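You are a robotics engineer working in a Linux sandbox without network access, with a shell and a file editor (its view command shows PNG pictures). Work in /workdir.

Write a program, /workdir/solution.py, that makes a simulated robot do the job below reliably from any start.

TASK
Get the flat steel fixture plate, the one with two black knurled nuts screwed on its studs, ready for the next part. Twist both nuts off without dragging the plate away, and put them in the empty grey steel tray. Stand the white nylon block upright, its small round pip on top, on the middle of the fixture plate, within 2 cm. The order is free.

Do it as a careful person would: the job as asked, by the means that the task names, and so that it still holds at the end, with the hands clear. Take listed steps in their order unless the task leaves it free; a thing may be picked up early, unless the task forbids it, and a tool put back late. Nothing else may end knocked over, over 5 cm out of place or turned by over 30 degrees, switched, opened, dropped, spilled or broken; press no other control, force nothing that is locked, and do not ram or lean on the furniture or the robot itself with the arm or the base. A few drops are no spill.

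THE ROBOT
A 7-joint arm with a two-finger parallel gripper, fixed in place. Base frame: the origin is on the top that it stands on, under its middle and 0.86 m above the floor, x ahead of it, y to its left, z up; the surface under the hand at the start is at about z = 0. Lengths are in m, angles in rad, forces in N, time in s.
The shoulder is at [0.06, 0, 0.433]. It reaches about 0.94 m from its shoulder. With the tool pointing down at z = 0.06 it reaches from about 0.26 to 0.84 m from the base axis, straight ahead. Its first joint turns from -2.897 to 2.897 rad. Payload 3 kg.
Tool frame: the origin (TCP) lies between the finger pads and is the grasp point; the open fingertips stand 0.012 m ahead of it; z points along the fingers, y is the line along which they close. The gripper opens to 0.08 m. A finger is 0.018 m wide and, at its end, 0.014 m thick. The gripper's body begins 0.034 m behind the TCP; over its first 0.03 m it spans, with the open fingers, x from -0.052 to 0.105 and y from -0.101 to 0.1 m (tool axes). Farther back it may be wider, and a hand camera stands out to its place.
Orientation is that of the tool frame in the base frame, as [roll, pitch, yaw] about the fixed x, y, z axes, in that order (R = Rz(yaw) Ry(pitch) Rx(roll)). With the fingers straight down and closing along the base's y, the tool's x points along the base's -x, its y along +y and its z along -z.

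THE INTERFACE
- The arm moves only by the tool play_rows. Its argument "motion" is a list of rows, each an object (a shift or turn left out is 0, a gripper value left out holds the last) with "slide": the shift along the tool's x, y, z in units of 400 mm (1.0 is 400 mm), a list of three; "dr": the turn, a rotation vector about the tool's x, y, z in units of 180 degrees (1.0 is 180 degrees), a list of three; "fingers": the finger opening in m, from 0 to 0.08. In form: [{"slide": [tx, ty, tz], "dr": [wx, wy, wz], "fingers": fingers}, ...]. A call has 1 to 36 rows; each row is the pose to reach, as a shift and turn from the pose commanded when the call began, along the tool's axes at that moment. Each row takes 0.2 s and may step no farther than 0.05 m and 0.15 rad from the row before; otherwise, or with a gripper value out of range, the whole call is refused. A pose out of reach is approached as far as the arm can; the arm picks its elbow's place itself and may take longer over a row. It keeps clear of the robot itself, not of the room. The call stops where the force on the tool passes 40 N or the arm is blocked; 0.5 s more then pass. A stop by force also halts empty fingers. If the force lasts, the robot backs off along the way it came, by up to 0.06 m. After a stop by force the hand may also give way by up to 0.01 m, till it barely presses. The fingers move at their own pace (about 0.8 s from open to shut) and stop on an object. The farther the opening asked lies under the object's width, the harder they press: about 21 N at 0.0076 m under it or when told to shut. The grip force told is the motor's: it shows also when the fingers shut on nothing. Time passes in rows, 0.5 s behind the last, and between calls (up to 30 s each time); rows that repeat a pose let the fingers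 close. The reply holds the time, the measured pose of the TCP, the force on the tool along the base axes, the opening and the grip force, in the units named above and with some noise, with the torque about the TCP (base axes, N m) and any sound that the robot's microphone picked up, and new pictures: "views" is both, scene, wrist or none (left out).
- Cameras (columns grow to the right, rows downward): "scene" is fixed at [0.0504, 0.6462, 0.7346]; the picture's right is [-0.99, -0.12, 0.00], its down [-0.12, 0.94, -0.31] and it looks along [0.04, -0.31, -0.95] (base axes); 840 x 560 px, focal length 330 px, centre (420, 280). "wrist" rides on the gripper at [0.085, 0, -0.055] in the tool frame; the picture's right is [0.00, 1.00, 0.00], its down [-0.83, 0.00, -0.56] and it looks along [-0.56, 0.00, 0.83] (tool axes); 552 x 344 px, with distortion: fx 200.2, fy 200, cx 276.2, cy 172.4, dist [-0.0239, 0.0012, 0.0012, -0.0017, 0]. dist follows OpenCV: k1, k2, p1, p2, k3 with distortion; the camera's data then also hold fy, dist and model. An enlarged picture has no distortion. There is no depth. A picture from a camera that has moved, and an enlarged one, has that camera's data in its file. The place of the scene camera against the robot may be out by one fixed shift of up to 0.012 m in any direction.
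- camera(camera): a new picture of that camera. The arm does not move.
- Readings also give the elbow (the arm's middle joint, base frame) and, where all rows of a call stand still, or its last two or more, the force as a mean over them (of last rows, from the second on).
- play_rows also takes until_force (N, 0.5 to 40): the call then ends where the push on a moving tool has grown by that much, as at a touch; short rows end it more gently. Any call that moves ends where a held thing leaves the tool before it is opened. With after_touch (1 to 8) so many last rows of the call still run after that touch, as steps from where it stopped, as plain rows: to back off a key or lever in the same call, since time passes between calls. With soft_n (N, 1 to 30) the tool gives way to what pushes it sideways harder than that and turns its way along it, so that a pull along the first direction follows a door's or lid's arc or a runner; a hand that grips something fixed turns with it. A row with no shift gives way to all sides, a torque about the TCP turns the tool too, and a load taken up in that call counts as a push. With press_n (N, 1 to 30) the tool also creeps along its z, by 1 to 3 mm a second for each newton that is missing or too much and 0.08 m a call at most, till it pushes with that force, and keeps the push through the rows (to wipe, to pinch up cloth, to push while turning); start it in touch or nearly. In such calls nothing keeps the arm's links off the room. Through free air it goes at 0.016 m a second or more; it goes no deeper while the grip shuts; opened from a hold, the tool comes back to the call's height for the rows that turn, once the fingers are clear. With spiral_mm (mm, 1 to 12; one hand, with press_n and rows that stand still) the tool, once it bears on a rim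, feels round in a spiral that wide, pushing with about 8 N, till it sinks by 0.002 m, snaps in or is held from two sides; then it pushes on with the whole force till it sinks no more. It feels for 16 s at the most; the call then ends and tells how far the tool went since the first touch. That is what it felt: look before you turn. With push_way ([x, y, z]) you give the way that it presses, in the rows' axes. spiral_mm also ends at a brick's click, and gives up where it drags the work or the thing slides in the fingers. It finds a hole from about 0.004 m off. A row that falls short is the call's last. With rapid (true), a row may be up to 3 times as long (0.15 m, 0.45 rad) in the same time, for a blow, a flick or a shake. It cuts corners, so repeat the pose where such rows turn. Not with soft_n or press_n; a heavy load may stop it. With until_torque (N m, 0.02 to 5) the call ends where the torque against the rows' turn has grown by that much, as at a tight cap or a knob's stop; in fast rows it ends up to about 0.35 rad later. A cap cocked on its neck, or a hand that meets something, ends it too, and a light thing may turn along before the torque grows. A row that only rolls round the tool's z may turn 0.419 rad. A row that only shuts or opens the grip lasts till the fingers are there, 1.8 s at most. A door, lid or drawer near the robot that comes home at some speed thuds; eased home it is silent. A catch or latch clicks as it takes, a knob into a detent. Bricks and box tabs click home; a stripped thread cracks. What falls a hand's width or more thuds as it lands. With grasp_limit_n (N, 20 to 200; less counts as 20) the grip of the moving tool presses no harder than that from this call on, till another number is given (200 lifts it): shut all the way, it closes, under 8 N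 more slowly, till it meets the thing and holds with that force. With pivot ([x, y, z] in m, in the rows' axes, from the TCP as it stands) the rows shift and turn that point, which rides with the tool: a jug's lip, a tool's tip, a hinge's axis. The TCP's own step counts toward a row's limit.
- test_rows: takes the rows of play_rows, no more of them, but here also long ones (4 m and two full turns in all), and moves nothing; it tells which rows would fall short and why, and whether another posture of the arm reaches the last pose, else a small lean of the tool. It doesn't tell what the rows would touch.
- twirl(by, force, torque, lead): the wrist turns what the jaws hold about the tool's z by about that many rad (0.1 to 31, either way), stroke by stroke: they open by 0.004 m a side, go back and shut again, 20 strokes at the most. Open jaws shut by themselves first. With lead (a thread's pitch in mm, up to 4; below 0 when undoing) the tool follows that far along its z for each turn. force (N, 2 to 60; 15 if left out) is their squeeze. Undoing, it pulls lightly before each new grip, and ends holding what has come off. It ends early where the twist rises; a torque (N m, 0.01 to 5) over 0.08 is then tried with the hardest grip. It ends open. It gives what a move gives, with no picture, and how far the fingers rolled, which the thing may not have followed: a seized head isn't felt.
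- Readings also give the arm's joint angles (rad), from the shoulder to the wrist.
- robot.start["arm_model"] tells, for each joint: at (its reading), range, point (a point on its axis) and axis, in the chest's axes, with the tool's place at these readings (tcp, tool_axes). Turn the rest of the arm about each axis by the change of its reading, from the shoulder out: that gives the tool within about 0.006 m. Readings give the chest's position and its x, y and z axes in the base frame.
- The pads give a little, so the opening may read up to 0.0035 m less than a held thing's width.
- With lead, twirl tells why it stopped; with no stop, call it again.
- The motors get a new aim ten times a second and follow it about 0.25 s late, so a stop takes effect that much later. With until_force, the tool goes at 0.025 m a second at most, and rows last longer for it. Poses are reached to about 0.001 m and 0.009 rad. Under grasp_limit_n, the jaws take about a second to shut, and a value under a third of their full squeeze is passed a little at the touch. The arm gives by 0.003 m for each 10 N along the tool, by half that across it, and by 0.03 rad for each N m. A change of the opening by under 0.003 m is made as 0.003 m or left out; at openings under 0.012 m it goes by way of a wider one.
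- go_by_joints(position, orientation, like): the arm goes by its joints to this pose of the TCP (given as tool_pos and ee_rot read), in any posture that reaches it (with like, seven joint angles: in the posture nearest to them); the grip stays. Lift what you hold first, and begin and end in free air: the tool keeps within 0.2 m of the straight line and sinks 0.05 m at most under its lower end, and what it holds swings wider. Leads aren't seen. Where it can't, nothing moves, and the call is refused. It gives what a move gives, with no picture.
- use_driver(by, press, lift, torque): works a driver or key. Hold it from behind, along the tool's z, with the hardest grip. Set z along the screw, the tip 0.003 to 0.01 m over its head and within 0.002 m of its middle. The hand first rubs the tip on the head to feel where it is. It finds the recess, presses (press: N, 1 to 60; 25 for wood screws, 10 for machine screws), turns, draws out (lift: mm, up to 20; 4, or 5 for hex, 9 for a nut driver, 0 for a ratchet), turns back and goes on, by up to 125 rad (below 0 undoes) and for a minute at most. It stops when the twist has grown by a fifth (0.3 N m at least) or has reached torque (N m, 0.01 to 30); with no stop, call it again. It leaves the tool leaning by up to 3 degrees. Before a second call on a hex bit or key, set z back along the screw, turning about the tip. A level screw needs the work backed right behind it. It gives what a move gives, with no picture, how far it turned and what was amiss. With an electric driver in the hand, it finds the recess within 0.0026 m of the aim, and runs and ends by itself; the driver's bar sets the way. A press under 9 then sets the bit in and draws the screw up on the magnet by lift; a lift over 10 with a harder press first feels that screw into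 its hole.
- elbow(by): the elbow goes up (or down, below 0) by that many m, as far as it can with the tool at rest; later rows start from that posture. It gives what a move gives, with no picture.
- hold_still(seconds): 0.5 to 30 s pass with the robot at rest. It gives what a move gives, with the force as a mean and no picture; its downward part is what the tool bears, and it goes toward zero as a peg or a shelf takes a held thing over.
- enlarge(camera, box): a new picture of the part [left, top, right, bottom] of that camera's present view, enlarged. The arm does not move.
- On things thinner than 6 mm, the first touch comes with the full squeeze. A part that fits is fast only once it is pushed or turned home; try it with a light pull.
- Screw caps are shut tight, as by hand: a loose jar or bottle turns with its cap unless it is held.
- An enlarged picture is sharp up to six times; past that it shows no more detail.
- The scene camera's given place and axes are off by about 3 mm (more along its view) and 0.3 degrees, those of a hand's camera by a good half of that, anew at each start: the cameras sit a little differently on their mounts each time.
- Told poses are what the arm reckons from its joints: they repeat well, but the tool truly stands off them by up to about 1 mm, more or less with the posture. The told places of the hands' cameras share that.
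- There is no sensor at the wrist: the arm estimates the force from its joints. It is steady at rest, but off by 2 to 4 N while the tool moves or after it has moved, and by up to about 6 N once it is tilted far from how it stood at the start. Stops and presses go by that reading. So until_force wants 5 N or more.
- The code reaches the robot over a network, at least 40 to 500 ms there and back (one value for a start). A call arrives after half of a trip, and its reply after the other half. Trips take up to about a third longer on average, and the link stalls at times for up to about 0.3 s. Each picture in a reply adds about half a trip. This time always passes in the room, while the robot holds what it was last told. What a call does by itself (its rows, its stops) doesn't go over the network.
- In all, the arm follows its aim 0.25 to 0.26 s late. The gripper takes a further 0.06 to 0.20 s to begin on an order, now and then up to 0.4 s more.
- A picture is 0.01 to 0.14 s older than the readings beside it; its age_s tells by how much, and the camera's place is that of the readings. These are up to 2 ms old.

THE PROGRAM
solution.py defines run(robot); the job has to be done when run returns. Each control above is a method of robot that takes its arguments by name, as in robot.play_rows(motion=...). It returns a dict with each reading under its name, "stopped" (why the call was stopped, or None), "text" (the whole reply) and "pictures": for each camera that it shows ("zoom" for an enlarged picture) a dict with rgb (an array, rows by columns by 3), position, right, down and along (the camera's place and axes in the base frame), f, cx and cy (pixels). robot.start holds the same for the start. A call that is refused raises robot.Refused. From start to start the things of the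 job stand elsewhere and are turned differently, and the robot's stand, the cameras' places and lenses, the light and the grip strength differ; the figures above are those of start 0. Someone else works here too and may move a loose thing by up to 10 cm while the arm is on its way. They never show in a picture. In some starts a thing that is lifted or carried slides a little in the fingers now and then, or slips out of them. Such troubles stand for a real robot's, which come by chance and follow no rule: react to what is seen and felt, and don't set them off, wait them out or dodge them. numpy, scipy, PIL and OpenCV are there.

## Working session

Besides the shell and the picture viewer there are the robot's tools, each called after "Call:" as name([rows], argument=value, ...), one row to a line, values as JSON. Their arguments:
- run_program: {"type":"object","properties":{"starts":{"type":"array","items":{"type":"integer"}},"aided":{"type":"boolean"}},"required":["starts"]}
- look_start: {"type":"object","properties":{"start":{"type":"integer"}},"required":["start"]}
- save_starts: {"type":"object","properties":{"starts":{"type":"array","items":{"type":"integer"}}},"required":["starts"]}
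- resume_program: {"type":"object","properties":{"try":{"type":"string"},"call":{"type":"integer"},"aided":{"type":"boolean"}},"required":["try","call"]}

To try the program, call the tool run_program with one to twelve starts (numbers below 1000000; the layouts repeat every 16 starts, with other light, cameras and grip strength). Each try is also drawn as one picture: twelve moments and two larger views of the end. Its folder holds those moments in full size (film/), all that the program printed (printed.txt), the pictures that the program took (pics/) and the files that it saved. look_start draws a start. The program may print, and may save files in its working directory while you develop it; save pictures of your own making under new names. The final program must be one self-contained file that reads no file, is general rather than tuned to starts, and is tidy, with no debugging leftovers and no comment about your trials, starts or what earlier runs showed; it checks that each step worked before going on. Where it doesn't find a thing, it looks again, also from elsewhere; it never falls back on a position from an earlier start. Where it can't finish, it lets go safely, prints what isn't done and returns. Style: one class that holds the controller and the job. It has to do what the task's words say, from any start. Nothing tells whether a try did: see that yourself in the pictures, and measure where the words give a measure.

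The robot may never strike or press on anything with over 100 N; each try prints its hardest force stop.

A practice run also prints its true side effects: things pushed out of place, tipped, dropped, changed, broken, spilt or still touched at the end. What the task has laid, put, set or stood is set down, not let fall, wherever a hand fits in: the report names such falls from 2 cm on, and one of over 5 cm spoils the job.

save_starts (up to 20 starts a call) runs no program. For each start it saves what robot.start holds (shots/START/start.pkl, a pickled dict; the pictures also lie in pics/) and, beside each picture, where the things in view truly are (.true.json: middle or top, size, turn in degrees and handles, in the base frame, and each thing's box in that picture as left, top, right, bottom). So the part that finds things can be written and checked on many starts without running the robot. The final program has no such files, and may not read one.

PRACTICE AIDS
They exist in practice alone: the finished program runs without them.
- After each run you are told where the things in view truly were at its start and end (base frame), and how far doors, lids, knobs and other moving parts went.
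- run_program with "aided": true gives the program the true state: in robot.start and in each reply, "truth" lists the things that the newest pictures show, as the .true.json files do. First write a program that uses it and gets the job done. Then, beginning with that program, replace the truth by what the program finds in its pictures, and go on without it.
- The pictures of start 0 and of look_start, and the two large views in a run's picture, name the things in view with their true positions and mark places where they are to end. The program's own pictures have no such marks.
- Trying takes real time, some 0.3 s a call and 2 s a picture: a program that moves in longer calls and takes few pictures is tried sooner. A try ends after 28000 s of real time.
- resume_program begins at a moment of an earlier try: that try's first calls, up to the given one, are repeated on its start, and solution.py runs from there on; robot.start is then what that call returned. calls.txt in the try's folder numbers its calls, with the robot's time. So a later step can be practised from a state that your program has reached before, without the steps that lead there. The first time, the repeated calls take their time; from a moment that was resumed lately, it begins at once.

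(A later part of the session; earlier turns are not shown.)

```bash
cd /workdir/dev; cat edit.py; sed -n 1,450p main.py
```

```text
"""helpers for editing main.py: from edit import *; rep/method/func; save()"""
import re
s=open('/workdir/dev/main.py').read()
def rep(a,b,n=1):
    global s
    assert s.count(a)>=1,a
    s=s.replace(a,b) if n==0 else s.replace(a,b,n)
def method(name,new):
    global s
    m=re.search(r'^    def '+name+r'\(.*?(?=^    def |^    # ---- |^\ndef )',s,re.S|re.M); assert m,name
    s=s[:m.start()]+new.lstrip('\n')+('\n' if new.strip() else '')+s[m.end():]
def func(name,new):
    global s
    m=re.search(r'^def '+name+r'\(.*?(?=^def |^class )',s,re.S|re.M); assert m,name
    s=s[:m.start()]+new.lstrip('\n')+('\n\n' if new.strip() else '')+s[m.end():]
def save():
    open('/workdir/dev/main.py','w').write(s)
    open('/workdir/solution.py','w').write(s+open('/workdir/dev/hook.py').read())
"""Twists the two nuts off the fixture plate, lays them in the grey tray and stands the nylon block on the plate.

A thing's pose is [x, y, z of its foot, yaw]. The hand's pose is [x, y, z, yaw, lean]: the hand camera looks
towards yaw, and lean tips the hand about the line along which the fingers close, raising the camera.
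"""
import contextlib
import functools
import itertools
import math
from types import SimpleNamespace as Record

import cv2
import numpy as np
from numpy.linalg import norm
from scipy import ndimage
from scipy.spatial.transform import Rotation


def corners(x, y, z):
    return np.array(list(itertools.product(x, y, z)), float)


def cuboid(length, width, height):
    return corners((-length / 2, length / 2), (-width / 2, width / 2), (0, height))


# The things. A cue weighs how lightness, warmth and any change of lightness step from outside an outline to inside.
PLATE_TOP, TRAY_FLOOR, STUD_TOP, NUT_SEAT, NUT_WIDTH, PITCH = 0.02, 0.004, 0.045, 0.028, 0.028, 0.00175
STUDS = np.array([[-0.04, 0, 0], [0.04, 0, 0]])
RING = [(NUT_WIDTH / 2 * math.cos(a), NUT_WIDTH / 2 * math.sin(a)) for a in np.arange(24) * math.pi / 12]
WHITE, BLACK = (1, -0.5, 0), (-1, -0.5, 1)
PLATE = Record(name='fixture plate', cue=(0, -1.6, 0.5), points=corners((-0.07, 0.07), (-0.045, 0.045), (PLATE_TOP,)))
TRAY = Record(name='grey tray', cue=(0, -2, 0), points=cuboid(0.2, 0.13, 0.04))
BLOCK = Record(name='nylon block', cue=WHITE, points=cuboid(0.05, 0.03, 0.044))
BLOCK_ON_SIDE = Record(name='nylon block', cue=WHITE, points=cuboid(0.044, 0.05, 0.03))
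BLOCK_ON_END = Record(name='nylon block', cue=WHITE, points=cuboid(0.044, 0.03, 0.05))
NUT = Record(name='nut', cue=BLACK, points=np.array([[a, b, z] for a, b in RING for z in (0, 0.02)]))
NUT_ON_SIDE = Record(name='nut', cue=BLACK,
                     points=np.array([[x, a, b + NUT_WIDTH / 2] for a, b in RING for x in (-0.01, 0.01)]))
BLOCKS, NUTS = (BLOCK, BLOCK_ON_SIDE, BLOCK_ON_END), (NUT, NUT_ON_SIDE)

# The robot.
SHOULDER = np.array([0.06, 0.0, 0.433])
UPPER_ARM, FOREARM, FOREARM_CRANK, WRIST_OFFSET, HAND_LENGTH = 0.3265, 0.3925, 0.21, 0.088, 0.207
WRIST_TURNS, MID_TURN, HALF_STROKE = (-1.95, 3.5), 0.5, 1.8
LEANS, TIP = np.arange(-5, 11) / 10, 1.3
WIDE_OPEN, RELEASE, EMPTY, NUT_GRIP = 0.08, 0.01, 0.012, 0.014
TOUCH_N, PULL_N, JAM_NM = 6, 5, 0.3
HOME = np.array([0.42, 0.22, 0.36])
CARRY_HEIGHT, TRAVEL_HEIGHT, LOOK_HEIGHT, SEARCH_HEIGHT = 0.085, 0.17, 0.25, 0.33
CELL, STEPS = 0.003, 36
UP = np.array([0.0, 0.0, 1.0])
UNDER_WRIST = corners(np.linspace(-0.05, 0.05, 9), np.linspace(-0.05, 0.05, 9), [-0.055])


def placed(points, poses):
    """The points of a thing in the base frame, for one pose or for many."""
    poses = np.asarray(poses, float)[..., None, :]
    cos, sin = np.cos(poses[..., 3]), np.sin(poses[..., 3])
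    x, y, z = np.asarray(points, float).T
    return np.stack([cos * x - sin * y, sin * x + cos * y, z + 0 * cos], -1) + poses[..., :3]


def covers(thing, point):
    """Whether the point lies within the thing's footprint."""
    local = placed([point[:3] - thing.pose[:3]], [0, 0, 0, -thing.pose[3]])[0]
    return bool(np.all(np.abs(local[:2]) < thing.shape.points[:, :2].max(0)))


def apart(a, b):
    return norm(a[:2] - b[:2])


def attitude(pose):
    cos, sin, cos_lean, sin_lean = math.cos(pose[3]), math.sin(pose[3]), math.cos(pose[4]), math.sin(pose[4])
    return np.array([[-cos * cos_lean, -sin, -cos * sin_lean],
                     [-sin * cos_lean, cos, -sin * sin_lean],
                     [sin_lean, 0, -cos_lean]])


def bearing(point):
    return math.atan2(point[1] - SHOULDER[1], point[0] - SHOULDER[0])


def outward(point):
    return np.array([math.cos(bearing(point)), math.sin(bearing(point)), 0])


def hand_pose(point, yaw, lean=0.0):
    """A pose of the hand, with the yaw wound as near to the middle of the wrist's range as it goes."""
    middle = bearing(point) + sum(WRIST_TURNS) / 2
    return np.array([*point[:3], middle + math.remainder(yaw - middle, math.tau), lean])


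def at_height(pose, height):
    return np.array([*pose[:2], height, *pose[3:]])


def posture(pose):
    """The arm at a pose, elbow up: its wrist's place, its spare reach, and the hand's roll and bend at the wrist."""
    frame, out = attitude(pose), outward(pose)
    across = (0.87 * out - 0.5 * UP) @ frame[:, :2]
    wrist = pose[:3] - frame @ [*(WRIST_OFFSET * across / norm(across)), HAND_LENGTH]
    span, turn = norm(wrist - SHOULDER), pose[3] - bearing(pose)
    dip = math.acos(min(1, (span ** 2 + FOREARM ** 2 - UPPER_ARM ** 2) / (2 * span * FOREARM)))
    dip += math.asin((SHOULDER - wrist)[2] / span) + FOREARM_CRANK
    return Record(wrist=wrist, spare=UPPER_ARM + FOREARM - span,
                  roll=turn + math.remainder(math.atan2(-across[1], -across[0]) - turn, math.tau),
                  bend=-frame[:, 2] @ (math.sin(dip) * out + math.cos(dip) * UP))


def strain(pose):
    """How hard a pose is for the arm: more as it stretches or its wrist straightens, infinite if out of reach."""
    arm = posture(pose)
    if arm.spare < 0.005 or arm.bend < -0.35 or not WRIST_TURNS[0] < arm.roll < WRIST_TURNS[1]:
        return math.inf
    return 100 * max(0, 0.015 - arm.spare) + max(0, 0.15 - arm.bend) * (6 + 4 * abs(arm.roll - MID_TURN))


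def drawn_in(pose):
    """The pose with the fingers straight down, and as much nearer to the robot as makes it easy to reach."""
    pose = np.array([*pose[:4], 0])
    while posture(pose).spare < 0.03:
        pose[:3] -= 0.01 * outward(pose)
    return pose


def leans_from(lean):
    """The leans at which a block can be put down: as it was taken, or tipped so that it settles on its next face."""
    return [other for other in (lean, lean - TIP, lean + TIP) if LEANS[0] - 0.05 < other < LEANS[-1] + 0.05]


def uprightness(direction, lean):
    """How far a direction in the tool frame points up when the hand leans so."""
    return attitude([0, 0, 0, 0, lean])[2] @ direction


def hand_parts(opening):
    """The fingers, the body, its back and the camera, each as eight corners in the tool frame."""
    def tapered(near, far):
        return np.stack([corners(*near), corners(*far)], 1).reshape(8, 3)
    gap = opening / 2
    fingers = [tapered(((-0.01, 0.01), (s * gap, s * (gap + 0.014)), (0.012,)),
                       ((-0.011, 0.011), (s * gap, s * (gap + 0.027)), (-0.034,))) for s in (-1, 1)]
    body = tapered(((-0.018, 0.018), (-0.101, 0.101), (-0.034,)), ((-0.032, 0.032), (-0.101, 0.101), (-0.05,)))
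    return fingers + [body, corners((-0.032, 0.032), (-0.101, 0.101), (-0.05, -0.1)),
                      corners((-0.052, 0), (-0.03, 0.03), (-0.05, -0.16)),
                      corners((0, 0.105), (-0.04, 0.04), (-0.049, -0.07))]


@functools.lru_cache
def hand_points(opening):
    """Points all through the hand, in the tool frame."""
    points = []
    for part in np.reshape(hand_parts(opening), (-1, 2, 2, 2, 3)):
        counts = [2 + int(norm(np.diff(part, axis=axis), axis=-1).max() / 0.007) for axis in range(3)]
        points.append(np.einsum('ai,bj,ck,ijkn->abcn', *[np.linspace([1, 0], [0, 1], n) for n in counts], part))
    return np.vstack([part.reshape(-1, 3) for part in points])


def project(view, points):
    seen = (points - view.eye) @ (view.lens @ view.axes).T
    return seen[..., :2] / np.maximum(seen[..., 2:], 1e-3)


def camera_of(picture):
    return Record(eye=np.array(picture['position'], float),
                  axes=np.array([picture['right'], picture['down'], picture['along']], float),
                  lens=np.array([[picture['f'], 0, picture['cx']], [0, picture['f'], picture['cy']], [0, 0, 1.0]]))


def outline_mask(view, points):
    mask = np.zeros(view.rgb.shape[:2], np.uint8)
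    cv2.fillConvexPoly(mask, cv2.convexHull(np.clip(project(view, points), -2e4, 2e4).astype(np.int32)), 1)
    return mask


def make_view(picture, in_the_way, shift):
    """A picture with its camera and its tone (log lightness and warmth), which is NaN where the hand hides it."""
    view = camera_of(picture)
    view.rgb = picture['rgb']
    hand = np.max([outline_mask(view, part) for part in in_the_way], 0)
    view.hidden = cv2.dilate(hand, np.ones((2 * int(picture['f'] * 0.025) + 1,) * 2, np.uint8)) > 0
    view.eye = view.eye + shift
    log = np.log(cv2.GaussianBlur(view.rgb.astype(np.float32), (0, 0), 0.8) + 8)
    view.tone = np.dstack([log.mean(2), log[..., 0] - log[..., 2]])
    view.tone[view.hidden] = np.nan
    return view


def tone_at(view, pixels):
    return cv2.remap(view.tone, pixels.astype(np.float32), None, cv2.INTER_LINEAR,
                     borderMode=cv2.BORDER_CONSTANT, borderValue=(np.nan,) * 4)


def cue_of(shape, step):
    light, warmth, change = shape.cue
    return np.tanh(light * step[..., 0] + warmth * step[..., 1] + change * np.abs(step[..., 0]))


def contrast(view, shape, poses, gap):
    """For poses close to each other: how well the tone steps as it should at 64 places round the outline."""
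    pose = poses[len(poses) // 2]
    pixels = project(view, placed(shape.points, pose))
    hull = cv2.convexHull(pixels.astype(np.float32), returnPoints=False).ravel()
    hull = np.append(hull, hull[0])
    sides = np.diff(pixels[hull], axis=0)
    run = np.append(0, np.cumsum(norm(sides, axis=1)))
    stations = (np.arange(64) + 0.5) / 64 * run[-1]
    rim = np.stack([np.interp(stations, run, column) for column in shape.points[hull].T], 1)
    sides = sides[np.searchsorted(run, stations) - 1]
    width = max(1.8, gap * view.lens[0, 0] / max((pose[:3] - view.eye) @ view.axes[2], 0.03))
    inward = width * sides[:, ::-1] * [-1, 1] / norm(sides, axis=1, keepdims=True)
    edge = project(view, placed(rim, poses))
    return cue_of(shape, sum(tone_at(view, edge + k * inward) - tone_at(view, edge - k * inward)
                             for k in (0.35, 1)) / 2)


def fit(views, shape, pose, reach=0.016, free_height=False):
    """Moves the shape from a first guess until its outline lies best on the pictures."""
    pose, five = np.array(pose, float), np.linspace(-1, 1, 5)
    turns = [0] if shape is NUT else five / norm(shape.points[:, :2], axis=1).max()
    moves = np.array(list(itertools.product(five, five, five if free_height else [0], turns)))
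    while reach > 0.0003:
        poses = pose + moves * reach
        marks = np.hstack([contrast(view, shape, poses, reach * 0.7) for view in views])
        pose = poses[(np.nan_to_num(marks, nan=0.05).mean(1) - 0.002 * norm(moves, axis=1)).argmax()]
        reach *= 0.6
    marks = np.hstack([contrast(view, shape, pose[None], 0.003)[0] for view in views])
    known = np.sort(marks[np.isfinite(marks)]) if np.isfinite(marks).sum() > 9 else np.zeros(3)
    middle = shape.points.mean(0)
    core = placed(middle + 0.8 * (shape.points - middle), pose)
    insides = [np.vstack([view.tone[(outline_mask(view, core) > 0) & ~view.hidden], [0, 0]]) for view in views]
    *spreads, spread = (np.ptp(np.percentile(inside[:, 0], [10, 90])) for inside in (*insides, np.vstack(insides)))
    return Record(shape=shape, pose=pose, pip=UP, seen=np.isfinite(marks).mean(), score=known.mean(),
                  weakest=known[:len(known) // 3].mean(), warmth=np.median(np.vstack(insides)[:, 1]),
                  spread=spread, shine=np.median(spreads))


def convincing(thing, seen=0.8):
    """The outline shows all round, and the thing is neither blue nor, if it is to be nylon, shiny."""
    if thing.seen < seen or thing.warmth < -0.4 or thing.shape.cue == WHITE and thing.shine > 1.0:
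        return False
    return thing.score > 0.2 and thing.weakest > 0.09


def nut_like(thing):
    """A nut is dark all round, and its knurled side is much darker than its glossy end."""
    return thing.score > 0.36 and thing.spread > 0.4


def merit(thing):
    return thing.score + thing.weakest


def pip_of(views, block):
    """The way that the block's pip points, from the light and shade in the middle of the faces that may bear it."""
    def relief(normal):
        ticks = np.linspace(-0.008, 0.008, 17)
        patch = corners(ticks, ticks, [0]) @ np.array([[0, 1, 0], np.cross(normal, [0, 1, 0]), normal])
        patch = placed(patch + block.shape.points.mean(0) + normal * np.ptp(block.shape.points, axis=0) / 2, block.pose)
        way = placed([normal], [0, 0, 0, block.pose[3]])[0]
        tones = [tone_at(view, project(view, patch)[None])[0, :, 0] for view in views
                 if way @ (view.eye - patch[0]) > 0.15 * norm(view.eye - patch[0])]
        ranges = [np.ptp(np.percentile(tone, [3, 97])) for tone in tones if np.isfinite(tone).all()]
        return max(ranges, default=0.15), way

    if block.shape is BLOCK:
        return UP if relief(UP)[0] > 0.1 else -UP
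    return max((relief(np.array([side, 0, 0])) for side in (-1, 1)), key=lambda face: face[0])[1]


def guesses(view, shape, centre, span, count):
    """Rough poses at which a map of the bench, seen from above, shows all four sides of the shape."""
    length, width, _ = np.ptp(shape.points, axis=0)
    cell = min(0.005, width / 10)
    ticks = np.arange(-span, span, cell)
    grid = corners(ticks, ticks, [shape.points[:, 2].mean()])
    halves = round(length / 2 / cell), round(width / 2 / cell)
    found = []
    for yaw in np.linspace(0, math.pi, 18 if width > 0.05 else 6, endpoint=False):
        points = placed(grid, [*centre, yaw]).reshape(len(ticks), len(ticks), 3)
        tone = tone_at(view, project(view, points))
        sides = []
        for axis in (0, 1):
            step = np.nan_to_num(np.roll(tone, 2, axis) - np.roll(tone, -2, axis))
            step = cv2.blur(step, (3, 2 * halves[0] - 1) if axis else (2 * halves[1] - 1, 3))
            sides += [np.roll(cue_of(shape, s * step), -s * halves[axis], axis) for s in (-1, 1)]
        score = np.mean(sides, 0) + np.sort(sides, 0)[:2].mean(0)
        peaks = (score == ndimage.maximum_filter(score, 2 * halves[1] + 1)) & (score > 0.1)
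        found += [(value, np.array([*point[:2], centre[2], yaw])) for value, point in zip(score[peaks], points[peaks])]
    poses = []
    for _, pose in sorted(found, key=lambda entry: -entry[0]):
        if len(poses) < count and all(apart(pose, other) > 0.6 * width for other in poses):
            poses.append(pose)
    return poses


def best_fit(views, shapes, pose, reach=0.016):
    """The best of several shapes near a pose, each tried lengthways and crossways."""
    turns = (0, math.pi / 2) if len(shapes) > 1 else (0,)
    return max((fit(views, shape, pose + [0, 0, 0, turn], reach) for shape in shapes for turn in turns), key=merit)


def surface_points(views):
    """Points on whatever stands on the bench, by sweeping a level plane through pictures from several places."""
    def detail(view):
        root = np.sqrt(view.rgb.astype(np.float32) + 4)
        return (cv2.GaussianBlur(root, (0, 0), 1) - cv2.GaussianBlur(root, (0, 0), 4)) * ~view.hidden[..., None]

    def overlap(a, b):
        return cv2.blur(cv2.transform(a * b, np.ones((1, 3), np.float32)), (7, 7))

    main, (first, *others) = views[0], [detail(view) for view in views]
    energy = overlap(first, first)
    energy += np.percentile(energy[~main.hidden], 15)
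    to_ray = main.axes.T @ np.linalg.inv(main.lens)
    drops = 1 / np.arange(1 / (main.eye[2] + 0.03), 1 / (main.eye[2] - 0.16), 0.05)
    agreement = []
    for drop in drops:
        matches = []
        for view, other in zip(views[1:], others):
            warp = view.lens @ view.axes @ (np.eye(3) + np.outer(view.eye - main.eye, [0, 0, 1 / drop])) @ to_ray
            other = cv2.warpPerspective(other, warp, energy.shape[::-1], flags=cv2.INTER_LINEAR | cv2.WARP_INVERSE_MAP)
            matches.append(2 * overlap(first, other) / (energy + overlap(other, other)))
        agreement.append((np.sum(matches, 0) - np.min(matches, 0)) / (len(matches) - 1))
    agreement = np.array(agreement)
    level, best = agreement.argmax(0), agreement.max(0)
    rival = np.where(np.abs(np.arange(len(drops))[:, None, None] - level) > 4, agreement, -1).max(0)
    sure = np.where((best > 0.5) & (best - rival > 0.12) & ~main.hidden, level + 1, 0).astype(np.int16)
    cv2.filterSpeckles(sure, 0, 60, 1)
    rows, columns = np.nonzero(cv2.erode(sure, np.ones((3, 3), np.uint8)))
    rays = np.stack([columns, rows, np.ones(len(rows))], 1) @ to_ray.T
    points = main.eye - rays / rays[:, 2:] * drops[level[rows, columns], None]
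    return points[points[:, 2] > 0.01]


def free_space(points, centre):
    """A function that tells how far the nearest of some places is from the bench's clutter near the centre."""
    origin, size = np.array([centre[0] - 0.24, centre[1] - 0.24, 0]), np.array([160, 160, 70])
    cells = np.round((points - origin) / CELL).astype(int)
    cells = cells[np.all((cells[:, :2] >= 0) & (cells[:, :2] < size[:2]), 1)]
    tops = np.full(size[:2], -1)
    tops[0, 0] = 0
    np.maximum.at(tops, (cells[:, 0], cells[:, 1]), cells[:, 2])
    distance = ndimage.distance_transform_edt(np.arange(size[2]) > tops[..., None], sampling=CELL)
    return lambda places: ndimage.map_coordinates(distance, ((places - origin) / CELL).T, order=1, cval=1).min()


def solid(thing):
    """Points on a thing of known shape, as clutter: the tray's rim, the plate with its studs, or a box round it."""
    low, high = thing.shape.points.min(0), thing.shape.points.max(0)
    x, y = (np.linspace(low[i], high[i], int((high[i] - low[i]) / 0.002)) for i in (0, 1))
    points = corners(x, y, high[2:])
    if thing.shape is TRAY:
        points = points[np.any(np.abs(points[:, :2]) > high[:2] - 0.004, 1)]
    if thing.shape is PLATE:
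        points[norm(np.abs(points[:, :2]) - STUDS[1, :2], axis=1) < 0.006, 2] = STUD_TOP
    return placed(points, thing.pose)


class FixtureJob:
    def __init__(self, robot):
        self.robot = robot
        self.read(robot.start)
        picture = robot.start['pictures']['wrist']
        self.frame = np.array(picture['rgb'].shape[1::-1])
        self.camera = camera_of(picture)
        self.camera.eye = (self.camera.eye - self.pose[:3]) @ self.rotation
        self.camera.axes = self.camera.axes @ self.rotation
        self.camera_error = np.zeros(3)
        self.plate = self.tray = self.block = self.block_home = None
        self.held = self.lost_at = self.doubted = self.clearance = None
        self.stored, self.blocked = [], []
        self.nuts_wanted, self.block_stands = 2, False

    # ---- moving ----

    def read(self, reply):
        self.reply, self.opening, self.joints = reply, reply['grip_width'], reply['joint angles']
        position = np.array(reply['tool_pos'])
        self.rotation = rotation = Rotation.from_euler('xyz', reply['ee_rot']).as_matrix()
        wound = bearing(position) - self.joints[6] - self.joints[4] * math.cos(self.joints[5])
        yaw = wound + math.remainder(math.atan2(-rotation[0, 1], rotation[1, 1]) - wound, math.tau)
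        self.pose = np.array([*position, yaw, math.atan2(rotation[2, 0], -rotation[2, 2])])

    def rows(self, poses):
        return [{'slide': ((pose[:3] - self.pose[:3]) @ self.rotation / 0.4).tolist(),
                 'dr': (Rotation.from_matrix(self.rotation.T @ attitude(pose)).as_rotvec() / math.pi).tolist()}
                for pose in poses]

    def try_move(self, goal, step=0.045, **options):
        """Goes straight to the goal and tells whether the hand got there."""
        change = goal - self.pose
        count = max(1, math.ceil(norm(change[:3]) / step), math.ceil(norm(change[3:]) / 0.12))
        path = np.linspace(self.pose, goal, count + 1)[1:]
        for part in np.array_split(path, max(math.ceil(count / 36), math.ceil(norm(change[3:]) / 2.8))):
            self.read(self.robot.play_rows(motion=self.rows(part), **options))
            miss = self.pose - part[-1]
            if self.reply['stopped'] or norm(miss[:3]) > 0.005 or norm(miss[3:]) > 0.025:
                return False
        return True

    def move(self, goal, step=0.045, **options):
        if not self.try_move(goal, step, **options):
            reason = self.reply['stopped']
            self.check_hold()
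            self.blocked.append(goal)
            raise RuntimeError(f'the hand fell short of its aim ({reason})')
        self.check_hold()

    def roll(self, yaw, rest=0, **options):
        """Turns the hand on the spot to this yaw, and rests there for some rows."""
        turns = np.linspace(0, self.pose[3] - yaw, 2 + int(abs(self.pose[3] - yaw) / 0.4))
        motion = [{'dr': [0, 0, turn / math.pi]} for turn in (*turns[1:], *[turns[-1]] * rest)]
        self.read(self.robot.play_rows(motion=motion, **options))

    def travel(self, goal, height=TRAVEL_HEIGHT):
        """Goes to the goal by way of a safe height, and by an inner way where the straight one is out of reach."""
        step = 0.03 if self.held else 0.045
        start, end = at_height(self.pose, max(height, self.pose[2])), at_height(goal, max(height, goal[2]))
        way = [start, end, goal]
        if min(posture(pose).spare for pose in np.linspace(start, end, 12)[1:-1]) < 0.005:
            top = max(start[2], end[2], TRAVEL_HEIGHT)
            way[:2] = [at_height(start, top), drawn_in(at_height(start, top)), drawn_in(at_height(end, top)),
                       at_height(end, top)]
        for pose in way:
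            if norm(pose[:3] - self.pose[:3]) > 0.005 or norm(pose[3:] - self.pose[3:]) > 0.025:
                self.move(pose, step)

    def unwind(self, slack=0.35):
        """Where the elbow has swung out or the wrist has twisted, sets them right; the hand ends where it is."""
        if abs(self.joints[2]) > slack + max(self.joints[1], 0) or abs(self.joints[4]) > 4 * slack:
            like = [bearing(self.pose), 0.2, 0, 2.6, 0, 0.3, bearing(self.pose) - self.pose[3]]
            with contextlib.suppress(self.robot.Refused):
                self.read(self.robot.go_by_joints(position=self.reply['tool_pos'], orientation=self.reply['ee_rot'],
                                                  like=like))

    def grip(self, opening):
        self.read(self.robot.play_rows(motion=[{'fingers': min(opening, WIDE_OPEN)}]))

    def leave_start(self):
        """Feels the way out into the open, with a step aside wherever something tall is in the way."""
        start = self.pose.copy()
        for aside in (0, -0.04, 0.04, -0.08, 0.08, -0.12, 0.12, -0.16):
            if aside:
                back = min(0.025, self.pose[0] - start[0] + 0.005)
                self.try_move(self.pose - [back, 0, 0, 0, 0], until_force=TOUCH_N)
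                self.try_move(np.array([self.pose[0], *start[1:]]) + [0, aside, 0, 0, 0], 0.003, until_force=TOUCH_N)
            ahead = np.array([HOME[0] - 0.1, *self.pose[1:]])
```

```bash
cd /workdir/dev; sed -n 450,890p main.py; cat hook.py
```

```text
            ahead = np.array([HOME[0] - 0.1, *self.pose[1:]])
            if self.pose[0] > ahead[0] or self.try_move(ahead, 0.003, until_force=TOUCH_N):
                self.move(np.array([*HOME, *self.pose[3:]]), until_force=TOUCH_N)
                return
        raise RuntimeError('the hand is hemmed in where it started')

    def room(self, pose, opening, clearance):
        """The gap between the clutter and the hand, the wrist and what is held; none if they meet the bench."""
        points = np.vstack([hand_points(round(opening, 3))] + ([self.held.points] if self.held else []))
        points = np.vstack([pose[:3] + points @ attitude(pose).T, posture(pose).wrist + UNDER_WRIST])
        return clearance(points) if points[:, 2].min() > 0.001 else 0

    def choose(self, options, clearance, task):
        """Of (cost, pose, opening) options, the best one that is in reach and leaves room round the hand."""
        best = (math.inf, None, None)
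        for cost, pose, opening in sorted(options, key=lambda option: option[0]):
            if cost < best[0]:
                cost += strain(pose) + strain(at_height(pose, TRAVEL_HEIGHT))
                cost += 3 * sum(apart(pose, aim) < 0.02 and norm((pose - aim)[3:]) < 0.15 for aim in self.blocked)
            if cost < best[0]:
                room = self.room(pose, opening, clearance)
                cost += 200 * max(0, 0.01 - room)
                if room > 0.001 and cost < best[0]:
                    best = (cost, pose, opening)
        if best[1] is None:
            raise RuntimeError(f'there is no room to {task}')
        return best[1:]

    # ---- looking ----

    def view(self, points=None, margin=0.25):
        """A picture from the hand, enlarged to the points if any are given."""
        centre, half = self.frame / 2, self.frame / 2
        if points is not None:
            pixels = np.clip(project(self.camera, (points - self.pose[:3]) @ self.rotation), 0, self.frame)
            half = half * np.clip((1 + 2 * margin) * np.max(np.ptp(pixels, axis=0) / self.frame), 1 / 5, 1)
            centre = np.clip((pixels.min(0) + pixels.max(0)) / 2, half, self.frame - half)
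        box = [int(round(edge)) for edge in (*(centre - half), *(centre + half))]
        picture = self.robot.enlarge(camera='wrist', box=box)['pictures']['zoom']
        parts = [self.pose[:3] + part @ self.rotation.T for part in hand_parts(self.opening)[:4]]
        if self.held:
            parts.append(self.pose[:3] + self.held.points @ self.rotation.T)
        return make_view(picture, parts, self.rotation @ self.camera_error)

    def view_of(self, thing):
        return self.view(placed(thing.shape.points, thing.pose))

    def go_over(self, point, height, turn=0.0, back=0.0):
        """Takes the hand over a point or a little short of it, as near as it gets with ease and in the open."""
        pose = hand_pose([*point[:2], height], bearing(point) + turn)
        pose[:3] = placed([[-back, 0, 0]], pose[:4])[0]
        pose[0] = max(pose[0], HOME[0] / 2)
        self.travel(drawn_in(pose), min(height, TRAVEL_HEIGHT))
        self.unwind()

    def survey(self, point, span, twist=0.0):
        """Enlarged views of a patch of the bench from three sides."""
        patch = placed([[*(np.array(spoke) * 2 * span / NUT_WIDTH), 0] for spoke in RING], [*point[:2], 0, 0])
        turns, views = (-1.3, 0.8, 2.9), []
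        for turn in turns if self.pose[3] - bearing(self.pose) < turns[1] else turns[::-1]:
            self.go_over(point, 0.2, turn + twist, 0.05)
            views.append(self.view(patch, 0))
        return views

    def ground(self, point):
        """The height at which a loose thing would lie at this point."""
        if self.plate and covers(self.plate, point):
            return PLATE_TOP
        return TRAY_FLOOR if self.tray and covers(self.tray, point) else 0.0

    def spot(self, views, shapes, centre, span):
        """Things of these shapes that the views seem to show, the likeliest first."""
        loose, tried, things = len(shapes) > 1, [], []
        for view, foot in itertools.product(views, (0.0, PLATE_TOP) if loose else (0.0,)):
            for pose in guesses(view, shapes[0], [*centre[:2], foot], span, 14 if loose else 5):
                pose[2] = self.ground(pose) if loose else 0
                if abs(pose[2] - foot) < 0.01 and all(apart(pose, other) > 0.008 for other in tried):
                    tried.append(pose)
                    things.append(best_fit(views, shapes, pose))
        distinct = []
        for thing in sorted(things, key=merit, reverse=True):
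            if thing.seen > 0.6 and thing.score > 0.15 and all(apart(thing.pose, t.pose) > 0.022 for t in distinct):
                distinct.append(thing)
        return distinct

    def find(self, shapes, near):
        """Looks all round from over a likely place, then from elsewhere, and enlarges what might be the thing."""
        for place in (near, HOME, (near[:3] + HOME) / 2 + [0.08, -0.08, 0]):
            for turn in (0, 1.5, 3.1, -1.5):
                self.go_over(place, SEARCH_HEIGHT, turn)
                likely = [thing for thing in self.spot([self.view()], shapes, place, 0.6) if thing.weakest > 0.04]
                for thing in likely[:3]:
                    thing = best_fit([self.view_of(thing)], shapes, thing.pose, 0.01)
                    if convincing(thing, 0.95):
                        return thing
        raise RuntimeError(f'the {shapes[0].name} was not found')

    def find_stray_nut(self, known):
        """Searches outwards from where a nut was last held."""
        centre = self.plate.pose if self.lost_at is None else self.lost_at
        ring = [(0.17 * math.cos(angle), 0.17 * math.sin(angle), 0) for angle in np.arange(6) * math.pi / 3]
        for point in placed([(0, 0, 0), *ring, (0, 0, 0)], [*centre[:2], 0, bearing(centre)]):
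            for nut in self.spot(self.survey(point, 0.13), NUTS, point, 0.14):
                if nut_like(nut) and convincing(nut, 0.6) and all(apart(nut.pose, k.pose) > 0.022 for k in known):
                    return nut
        self.nuts_wanted -= 1
        raise RuntimeError('a nut that was lost was not found')

    def look_again(self, thing, height, turn=0.0):
        """A fresh pose of the plate or the tray, which may have been moved, and the view that gave it."""
        for _ in range(3):
            self.go_over(thing.pose, height, turn)
            view = self.view_of(thing)
            fresh = fit([view], thing.shape, thing.pose)
            if convincing(fresh, 0.6):
                return fresh, view
            thing = self.find((thing.shape,), thing.pose)
        raise RuntimeError(f'the {thing.shape.name} does not show clearly')

    def still_there(self, thing):
        """The thing as it shows from close by, or None if it seems gone and no second search has put it there."""
        fresh = fit([self.view_of(thing)], thing.shape, thing.pose, 0.003)
        if convincing(fresh, 0.2):
            return fresh
        confirmed = self.doubted and apart(self.doubted.pose, thing.pose) < 0.005
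        self.doubted = thing
        return thing if confirmed else None

    def calibrate(self):
        """Finds how far the hand camera is off its told place, from two opposite views of the plate."""
        for _ in range(3):
            places, rotations = [], []
            for turn in (-0.6, math.pi - 0.6):
                self.plate, view = self.look_again(self.plate, TRAVEL_HEIGHT, turn)
                places.append(fit([view], PLATE, self.plate.pose, 0.008, free_height=True).pose[:3])
                rotations.append(self.rotation)
            true = np.mean(places, 0) * [1, 1, 0]
            error = np.mean([(true - place) @ rotation for place, rotation in zip(places, rotations)], 0)
            if norm(error) < 0.008:
                self.camera_error = error
                return

    def scan(self, thing):
        """Maps the clutter round a loose thing, and gives a closer fit of it."""
        patch = placed(corners((-0.14, 0.14), (-0.14, 0.14), (0.02,)), [*thing.pose[:3], bearing(thing.pose)])
        self.go_over(thing.pose, LOOK_HEIGHT)
        front, views = self.pose.copy(), []
        for shift in ((-0.05, 0), (-0.05, -0.05), (0, 0), (-0.05, 0.05), (-0.1, 0)):
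            self.move(np.array([*placed([[*shift, 0]], front[:4])[0], *front[3:]]))
            views.append(self.view(patch, 0.05))
        fresh = fit(views, thing.shape, thing.pose, 0.006)
        pose = fresh.pose if convincing(fresh, 0.6) else thing.pose
        points = surface_points(views)
        local = placed(points - pose[:3], [0, 0, 0, -pose[3]])
        points = points[np.any(np.abs(local[:, :2]) > thing.shape.points[:, :2].max(0) + 0.013, 1)]
        self.clearance = free_space(np.vstack([points, solid(self.plate), solid(self.tray)]), pose)
        return Record(shape=thing.shape, pose=pose, pip=thing.pip)

    def nuts_on_studs(self):
        across = math.remainder(self.plate.pose[3] - bearing(self.plate.pose), math.pi) + math.pi / 2
        self.plate, view = self.look_again(self.plate, TRAVEL_HEIGHT, across)
        seats = placed(STUDS + NUT_SEAT * UP, self.plate.pose)
        return [Record(shape=NUT, pose=np.append(seat, 0), pip=UP, stud=stud) for stud, seat in zip(STUDS, seats)
                if max(fit([view], NUT, [*(seat + rise * UP), 0], 0.002).score for rise in (0, 0.01)) > 0.52]

    def nuts_in_tray(self):
        self.tray, _ = self.look_again(self.tray, LOOK_HEIGHT)
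        nuts = self.spot(self.survey(self.tray.pose, 0.11), NUTS, self.tray.pose, 0.12)
        return [nut for nut in nuts if covers(self.tray, nut.pose) and nut_like(nut)][:2]

    def look_at_block(self):
        """Finds the block, the face that it rests on and the way that its pip points."""
        for twist in (0, 0, -0.5, 0.5):
            rough = self.block or self.find(BLOCKS, self.plate.pose)
            views = self.survey(rough.pose, 0.07, twist)
            block, self.block = best_fit(views, BLOCKS, at_height(rough.pose, self.ground(rough.pose))), None
            if convincing(block, 0.6):
                block.pip = pip_of(views, block)
                return block
        raise RuntimeError('the block does not show clearly')

    # ---- handling ----

    def take(self, thing):
        """Shuts the fingers on the thing and notes how it sits in them."""
        self.grip(0)
        points = (placed(thing.shape.points, thing.pose) - self.pose[:3]) @ self.rotation
        if not EMPTY < self.opening < np.ptp(points[:, 1]) + 0.008:
            raise RuntimeError(f'the fingers missed the {thing.shape.name}')
        self.held = Record(shape=thing.shape, points=points, pip=thing.pip @ self.rotation, lean=self.pose[4])

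    def check_hold(self):
        if self.held and self.reply['stopped']:
            self.grip(0)
        if self.held and self.opening < EMPTY:
            name, self.held, self.lost_at = self.held.shape.name, None, self.pose[:3].copy()
            raise RuntimeError(f'the {name} slipped out of the fingers')

    def resting_height(self, yaw, lean, surface):
        """The height of the hand at which what it holds touches a surface."""
        return surface - (self.held.points @ attitude([0, 0, 0, yaw, lean]).T)[:, 2].min()

    def set_down(self, goal):
        """Lowers what is held until it touches, lets go of it and rises."""
        for _ in range(2):
            self.try_move(at_height(goal, goal[2] - 0.008), 0.002, until_force=TOUCH_N)
            self.check_hold()
            if self.pose[2] < goal[2] + 0.002:
                break
        if self.pose[2] > goal[2] + 0.016:
            self.blocked.append(goal)
            self.move(at_height(goal, goal[2] + 0.05), 0.02)
            return False
        self.held = None
        self.grip(self.opening + RELEASE)
        self.move(at_height(self.pose, self.pose[2] + 0.06), 0.015)
        return True

    def grasps(self, thing):
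        """Ways to take a thing: best square to it, from straight above, and so that its pip can be brought up."""
        points, height = placed(thing.shape.points, thing.pose), thing.shape.points[:, 2].max()
        for quarter, skew in itertools.product(range(4), (0, -0.2, 0.2, -0.4, 0.4)):
            yaw = thing.pose[3] + quarter * math.pi / 2 + skew
            length, width, _ = np.ptp(points @ attitude([0, 0, 0, yaw, 0]), axis=0)
            for lean, up, aside in itertools.product(LEANS, (0, 0.18 * height), (0,) if skew else (0, -0.2, 0.2)):
                point = placed([[aside * length, 0, max(0.015, height - 0.02) + up]], [*thing.pose[:3], yaw])[0]
                pose = hand_pose(point, yaw, lean)
                if ((points - point) @ attitude(pose)[:, 2]).min() > -0.031:
                    rise = max(uprightness(thing.pip @ attitude(pose), other) for other in leans_from(lean))
                    cost = 8 * (1 - rise) + 2 * abs(lean) + 60 * up + 3 * abs(aside) + 5 * abs(skew) + 10 * width
                    for play in (0.024, 0.012):
                        yield cost - 30 * play, pose, min(width + play, WIDE_OPEN)

    def pick_up(self, thing):
        thing = self.scan(thing)
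        goal, opening = self.choose(self.grasps(thing), self.clearance, f'take the {thing.shape.name}')
        self.grip(opening)
        self.travel(at_height(goal, TRAVEL_HEIGHT))
        self.move(at_height(goal, goal[2] + 0.06), until_force=TOUCH_N)
        fresh = self.still_there(thing)
        if not fresh:
            raise RuntimeError(f'the {thing.shape.name} is no longer where it was')
        goal[:2] += (fresh.pose - thing.pose)[:2]
        thing.pose = fresh.pose
        self.move(at_height(goal, self.pose[2]))
        self.move(goal, 0.003, until_force=TOUCH_N)
        self.take(thing)

    def carry(self, goal):
        """Carries what is held to over the goal, no higher than the things on the way ask for."""
        for height in np.arange(max(CARRY_HEIGHT, goal[2] + 0.045), LOOK_HEIGHT, 0.02):
            way = np.linspace(at_height(self.pose, height), at_height(goal, height), 40)
            if min(self.room(pose, self.opening, self.clearance) for pose in way) > 0.012:
                break
        self.travel(at_height(goal, height), height)

    # ---- the job ----

    def reach_for_nut(self, nut):
        """Brings the open fingers round a nut that is on its stud."""
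        if posture(hand_pose(nut.pose, 0)).bend < 0.15:
            self.go_over(nut.pose, TRAVEL_HEIGHT, MID_TURN)
            self.unwind(0)
        self.grip(NUT_WIDTH + 0.024)
        self.travel(hand_pose(nut.pose[:3] + (NUT_GRIP + 0.045) * UP, self.pose[3]))
        plate = self.still_there(self.plate)
        if not plate:
            raise RuntimeError('the plate is no longer where it was')
        nut.pose[:2] = placed([nut.stud], plate.pose)[0, :2]
        self.move(hand_pose(nut.pose[:3] + NUT_GRIP * UP, self.pose[3]), 0.003, until_force=TOUCH_N)

    def unscrew(self, nut):
        """Twists a nut off. The first stroke holds the plate down; the others pull lightly, to feel it come free."""
        first, last = (bearing(nut.pose) + MID_TURN + turn for turn in (-HALF_STROKE, HALF_STROKE))
        push = dict(press_n=2 * PULL_N)
        for _ in range(24):
            start = np.array([*nut.pose[:3] + NUT_GRIP * UP, first, 0])
            self.roll(first)
            self.move(start)
            self.take(nut)
            self.roll(last, rest=3, **push)
            if self.reply['stopped']:
                self.check_hold()
                self.roll(self.pose[3] - 0.3, rest=3, **push)
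            if self.pose[2] > start[2] + 0.007:
                if self.try_move(at_height(self.pose, self.pose[2] + 0.015), 0.002, until_force=TOUCH_N):
                    return
                self.check_hold()
            nut.pose[2] += PITCH * (self.pose[3] - first) / math.tau
            push = dict(press_n=PULL_N, push_way=[0, 0, -1], until_torque=JAM_NM)
            self.held = None
            self.grip(self.opening + RELEASE)
        raise RuntimeError('the nut still holds on its stud')

    def lead_away(self, nut):
        """Starts a freed nut on its way to the tray: beside the other stud, if that is in the way, not over it."""
        self.clearance = free_space(np.vstack([solid(self.plate), solid(self.tray)]), self.pose)
        self.roll(bearing(nut.pose) + MID_TURN)
        other, beside = placed([-nut.stud, -nut.stud + 0.7 * np.cross(nut.stud, UP)], self.plate.pose)
        if apart(other, self.tray.pose) < apart(nut.pose, self.tray.pose):
            self.carry(hand_pose(beside, self.pose[3]))

    def places_in_tray(self):
        """Ways to lay the held nut in the tray: best at the near end, so that the other can be reached too."""
        spots = corners(np.linspace(-0.076, 0.076, 39), np.linspace(-0.032, 0.032, 9), (0,))
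        along = self.tray.pose[3] - math.pi * round((self.tray.pose[3] - bearing(self.tray.pose)) / math.pi)
        for turn, lean in itertools.product((0, -0.4, 0.4, -0.8, 0.8, math.pi), np.arange(8) / 10):
            yaw = along + math.pi + turn
            height = max(self.resting_height(yaw, lean, TRAY_FLOOR), TRAY_FLOOR + 0.014 + 0.004 * lean)
            for local, spot in zip(spots, placed(spots, self.tray.pose)):
                if all(apart(spot, nut.pose) > 0.033 for nut in self.stored):
                    cost = 2 * lean + 0.1 * abs(turn) + 25 * apart(spot, SHOULDER) + 3 * abs(local[1])
                    for up in (0, 0.008):
                        yield cost + 120 * up, hand_pose([*spot[:2], height + up], yaw, lean), self.opening + RELEASE

    def store_nut(self):
        for _ in range(4):
            clearance = free_space(np.vstack([solid(thing) for thing in (self.tray, *self.stored)]), self.tray.pose)
            goal, _ = self.choose(self.places_in_tray(), clearance, 'lay the nut in the tray')
            self.carry(goal)
            if self.still_there(self.tray) and self.set_down(goal):
                self.lost_at = goal[:3]
                return
            self.stored = self.nuts_in_tray()
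        raise RuntimeError('the nut could not be set down in the tray')

    def lay_aside(self):
        """Sets what is held down on free bench: with its pip up if the hand can lean so far, else towards the robot."""
        known = [self.pose[:3], self.plate.pose[:3], self.tray.pose[:3]]
        known += [] if self.block_home is None else [self.block_home]
        spots = [np.mean(mix, 0) for mix in itertools.combinations_with_replacement(known, 7)]
        options = []
        for spot, turn, lean in itertools.product(spots, range(12), leans_from(self.held.lean)):
            if apart(spot, self.pose) < 0.17:
                yaw = turn * math.pi / 6
                pose = hand_pose([*spot[:2], self.resting_height(yaw, lean, 0.002)], yaw, lean)
                cost = (outward(pose) - 10 * UP) @ attitude(pose) @ self.held.pip + 0.2 * abs(pose[3] - self.pose[3])
                cost += 8 * apart(spot, self.pose) + 12 * abs(apart(spot, SHOULDER) - 0.58)
                options.append((cost, pose, self.opening + RELEASE))
        goal, _ = self.choose(options, self.clearance, f'set the {self.held.shape.name} down')
        self.carry(goal)
        if not self.set_down(goal):
            raise RuntimeError(f'the {self.held.shape.name} could not be set down')

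    def stand_block(self):
        """Sets the block down between the studs, with the fingers across the plate."""
        lean, nudge = self.held.lean, 0.0
        for next_nudge in (0.008, -0.008, 0.014, -0.014, 0):
            poses = [hand_pose(self.plate.pose, self.plate.pose[3] + turn, lean) for turn in (0, math.pi)]
            goal = min(poses, key=lambda pose: abs(pose[3] - self.pose[3]) + 5 * strain(at_height(pose, CARRY_HEIGHT)))
            middle = (self.held.points @ attitude(goal).T).mean(0)
            goal[:2] = placed([[nudge, 0, 0]], self.plate.pose)[0, :2] - middle[:2]
            goal[2] = self.resting_height(goal[3], lean, PLATE_TOP)
            self.carry(goal)
            if not self.still_there(self.plate):
                self.plate, _ = self.look_again(self.plate, TRAVEL_HEIGHT)
            elif self.set_down(goal):
                self.block = Record(pose=self.plate.pose)
                return
            else:
                nudge = next_nudge
        raise RuntimeError('the block could not be set down on the plate')

    def take_next(self):
        """Looks at how things stand, and takes hold of the next thing that is not where it should be."""
        if not self.plate:
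            self.plate = self.find((PLATE,), HOME)
            self.calibrate()
        self.tray = self.tray or self.find((TRAY,), self.plate.pose)
        self.stored = self.nuts_in_tray()
        fixed = self.nuts_on_studs()
        if len(fixed) + len(self.stored) < self.nuts_wanted:
            self.pick_up(self.find_stray_nut(fixed + self.stored))
        elif fixed:
            nut = min(fixed, key=lambda nut: apart(nut.pose, self.tray.pose))
            self.reach_for_nut(nut)
            self.unscrew(nut)
            self.lead_away(nut)
        else:
            block = self.look_at_block()
            self.block_stands = block.pip[2] > 0.5 and apart(block.pose, self.plate.pose) < 0.015
            if self.block_home is None:
                self.block_home = block.pose[:3]
            if not self.block_stands:
                self.pick_up(block)

    def deliver(self):
        if self.held.shape.cue == BLACK:
            self.store_nut()
        elif uprightness(self.held.pip, self.held.lean) > 0.5:
            self.stand_block()
        else:
            self.lay_aside()

    def get_clear(self):
        """Takes the hand up, open if it holds nothing, and unwinds the arm if it has become twisted."""
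        if not self.held and self.opening < WIDE_OPEN - 0.015:
            self.grip(self.opening + RELEASE)
        if self.pose[2] < TRAVEL_HEIGHT - 0.005:
            self.try_move(at_height(self.pose, TRAVEL_HEIGHT), until_force=TOUCH_N)
        if self.pose[2] > CARRY_HEIGHT + 0.04:
            self.unwind()

    def let_go(self):
        """Sets down what is still held: on free bench if that can be done, else on whatever is under the hand."""
        if self.held and not self.attempt(self.lay_aside) and self.held:
            self.try_move(at_height(self.pose, self.resting_height(*self.pose[3:], -0.005)), 0.003, until_force=TOUCH_N)
            self.held = None
        self.get_clear()

    def attempt(self, step):
        """Does a step, and tells whether it went through."""
        try:
            step()
        except (RuntimeError, self.robot.Refused) as trouble:
            print(f'Setback: {trouble}.')
            return False
        return True

    def run(self):
        if self.attempt(self.leave_start):
            for _ in range(STEPS):
                if not self.attempt(self.deliver if self.held else self.take_next):
                    self.attempt(self.get_clear)
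                elif self.block_stands:
                    break
            self.attempt(self.let_go)
        undone = ([] if len(self.stored) == 2 else ['the two nuts are not both in the tray']) + (
            [] if self.block_stands else ['the block does not stand on the middle of the plate'])
        print(f"Not done: {'; '.join(undone)}." if undone else
              'Done: both nuts lie in the tray and the block stands on the middle of the plate.')


def run(robot):
    FixtureJob(robot).run()


# ======== development logging ========
import pickle, traceback, time as _time
_LOG = open('log.txt', 'w')
def _log(*a):
    print(*a, file=_LOG, flush=True)
def _fmt(x):
    if isinstance(x, Record) and hasattr(x, 'shape') and hasattr(x, 'pose'):
        nm = [k for k, s in globals().items() if s is x.shape][0]
        return f"{nm}{np.round(x.pose, 4).tolist()}" + (f" s{x.score:.2f}/{x.weakest:.2f} seen{x.seen:.2f} w{x.warmth:.2f} sp{x.spread:.2f}" if hasattr(x, 'score') else '') + (f' pip{np.round(x.pip,1).tolist()}' if hasattr(x,'pip') and x.pip[2]<.9 else '')
    if isinstance(x, Record): return 'rec'
    if isinstance(x, np.ndarray): return str(np.round(x, 4).tolist()) if x.size < 9 else 'arr'
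    if isinstance(x, (list, tuple)): return '[' + '; '.join(_fmt(y) for y in x[:5]) + ']'
    if callable(x): return 'fn'
    if isinstance(x, float): return f'{x:.4f}'
    return str(x)
_depth = [0]; _nv = [0]
def _wrap(name, entry=False):
    f = getattr(FixtureJob, name)
    def g(self, *a, **k):
        if entry: _log(' ' * _depth[0] + f'> {name}', _fmt(a[:2]), 't', self.reply['clock'])
        _depth[0] += 1
        try:
            r = f(self, *a, **k)
        except Exception as e:
            _depth[0] -= 1
            if entry: _log(' ' * _depth[0] + f'! {name}', repr(e))
            raise
        _depth[0] -= 1
        if r is not None or not entry: _log(' ' * _depth[0] + f'< {name}', _fmt(r))
        return r
    setattr(FixtureJob, name, g)
for _n in ('find', 'unscrew', 'store_nut', 'stand_block', 'pick_up', 'set_down', 'get_clear', 'calibrate', 'leave_start', 'take_next', 'lay_aside', 'look_at_block', 'carry', 'scan', 'take', 'stand_up', 'find_stray_nut', 'survey', 'reach_for_nut', 'lead_away'):
    if hasattr(FixtureJob, _n): _wrap(_n, True)
for _n in ('spot', 'look_again', 'still_there', 'nuts_on_studs', 'nuts_in_tray', 'choose'):
    if hasattr(FixtureJob, _n): _wrap(_n)
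_read0 = FixtureJob.read
def _read(self, reply):
    _read0(self, reply)
    if reply.get('stopped') or reply.get('sound') or 'strokes' in reply:
        _log(' ' * _depth[0] + '  STOP', reply['clock'], _fmt(self.pose), 'w', self.opening, 'F', reply['wrist_force'], str(reply['stopped'])[:90], reply.get('sound'), reply.get('fingers rolled'))
    _TRAIL.append((reply['clock'], self.pose.copy(), self.opening, reply['wrist_force'], reply['joint angles'], reply['text'] if reply.get('stopped') else ''))
_TRAIL = []
FixtureJob.read = _read
_roll0 = FixtureJob.roll
def _roll(self, yaw, rest=0, **k):
    _roll0(self, yaw, rest, **k)
    if rest: _log(' ' * _depth[0] + '  roll', self.reply['clock'], _fmt(self.pose), self.reply['wrist_force'], self.reply['torque'][2], np.round(self.joints, 1).tolist())
FixtureJob.roll = _roll
_view0 = FixtureJob.view
_make0 = make_view
def make_view(picture, in_the_way, shift):
    pickle.dump((picture, in_the_way, shift), open(f'v{_nv[0]:03d}.pkl', 'wb'))
    v = _make0(picture, in_the_way, shift); v.n = _nv[0]; _nv[0] += 1
    return v
def _view(self, *a, **k):
    v = _view0(self, *a, **k)
    _log(' ' * _depth[0] + f'  v{v.n}', _fmt(self.pose))
    return v
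FixtureJob.view = _view
_fit0 = fit; _FITS = []
def fit(views, shape, pose, *a, **k):
    r = _fit0(views, shape, pose, *a, **k)
    _FITS.append(([v.n for v in views], [k for k, s in globals().items() if s is shape][0], r.pose.copy(), r.score, r.weakest, r.seen, r.warmth, r.spread))
    return r
def run(robot):
    job = FixtureJob(robot); t0 = _time.process_time()
    try:
        job.run()
    except Exception:
        _log(traceback.format_exc()); print(traceback.format_exc()[-400:])
    _log('camera_error', _fmt(job.camera_error), 'cpu', round(_time.process_time() - t0), 'clock', job.reply['clock'])
    pickle.dump((_FITS, _TRAIL), open('fits.pkl', 'wb'))
STEPS = 14
```

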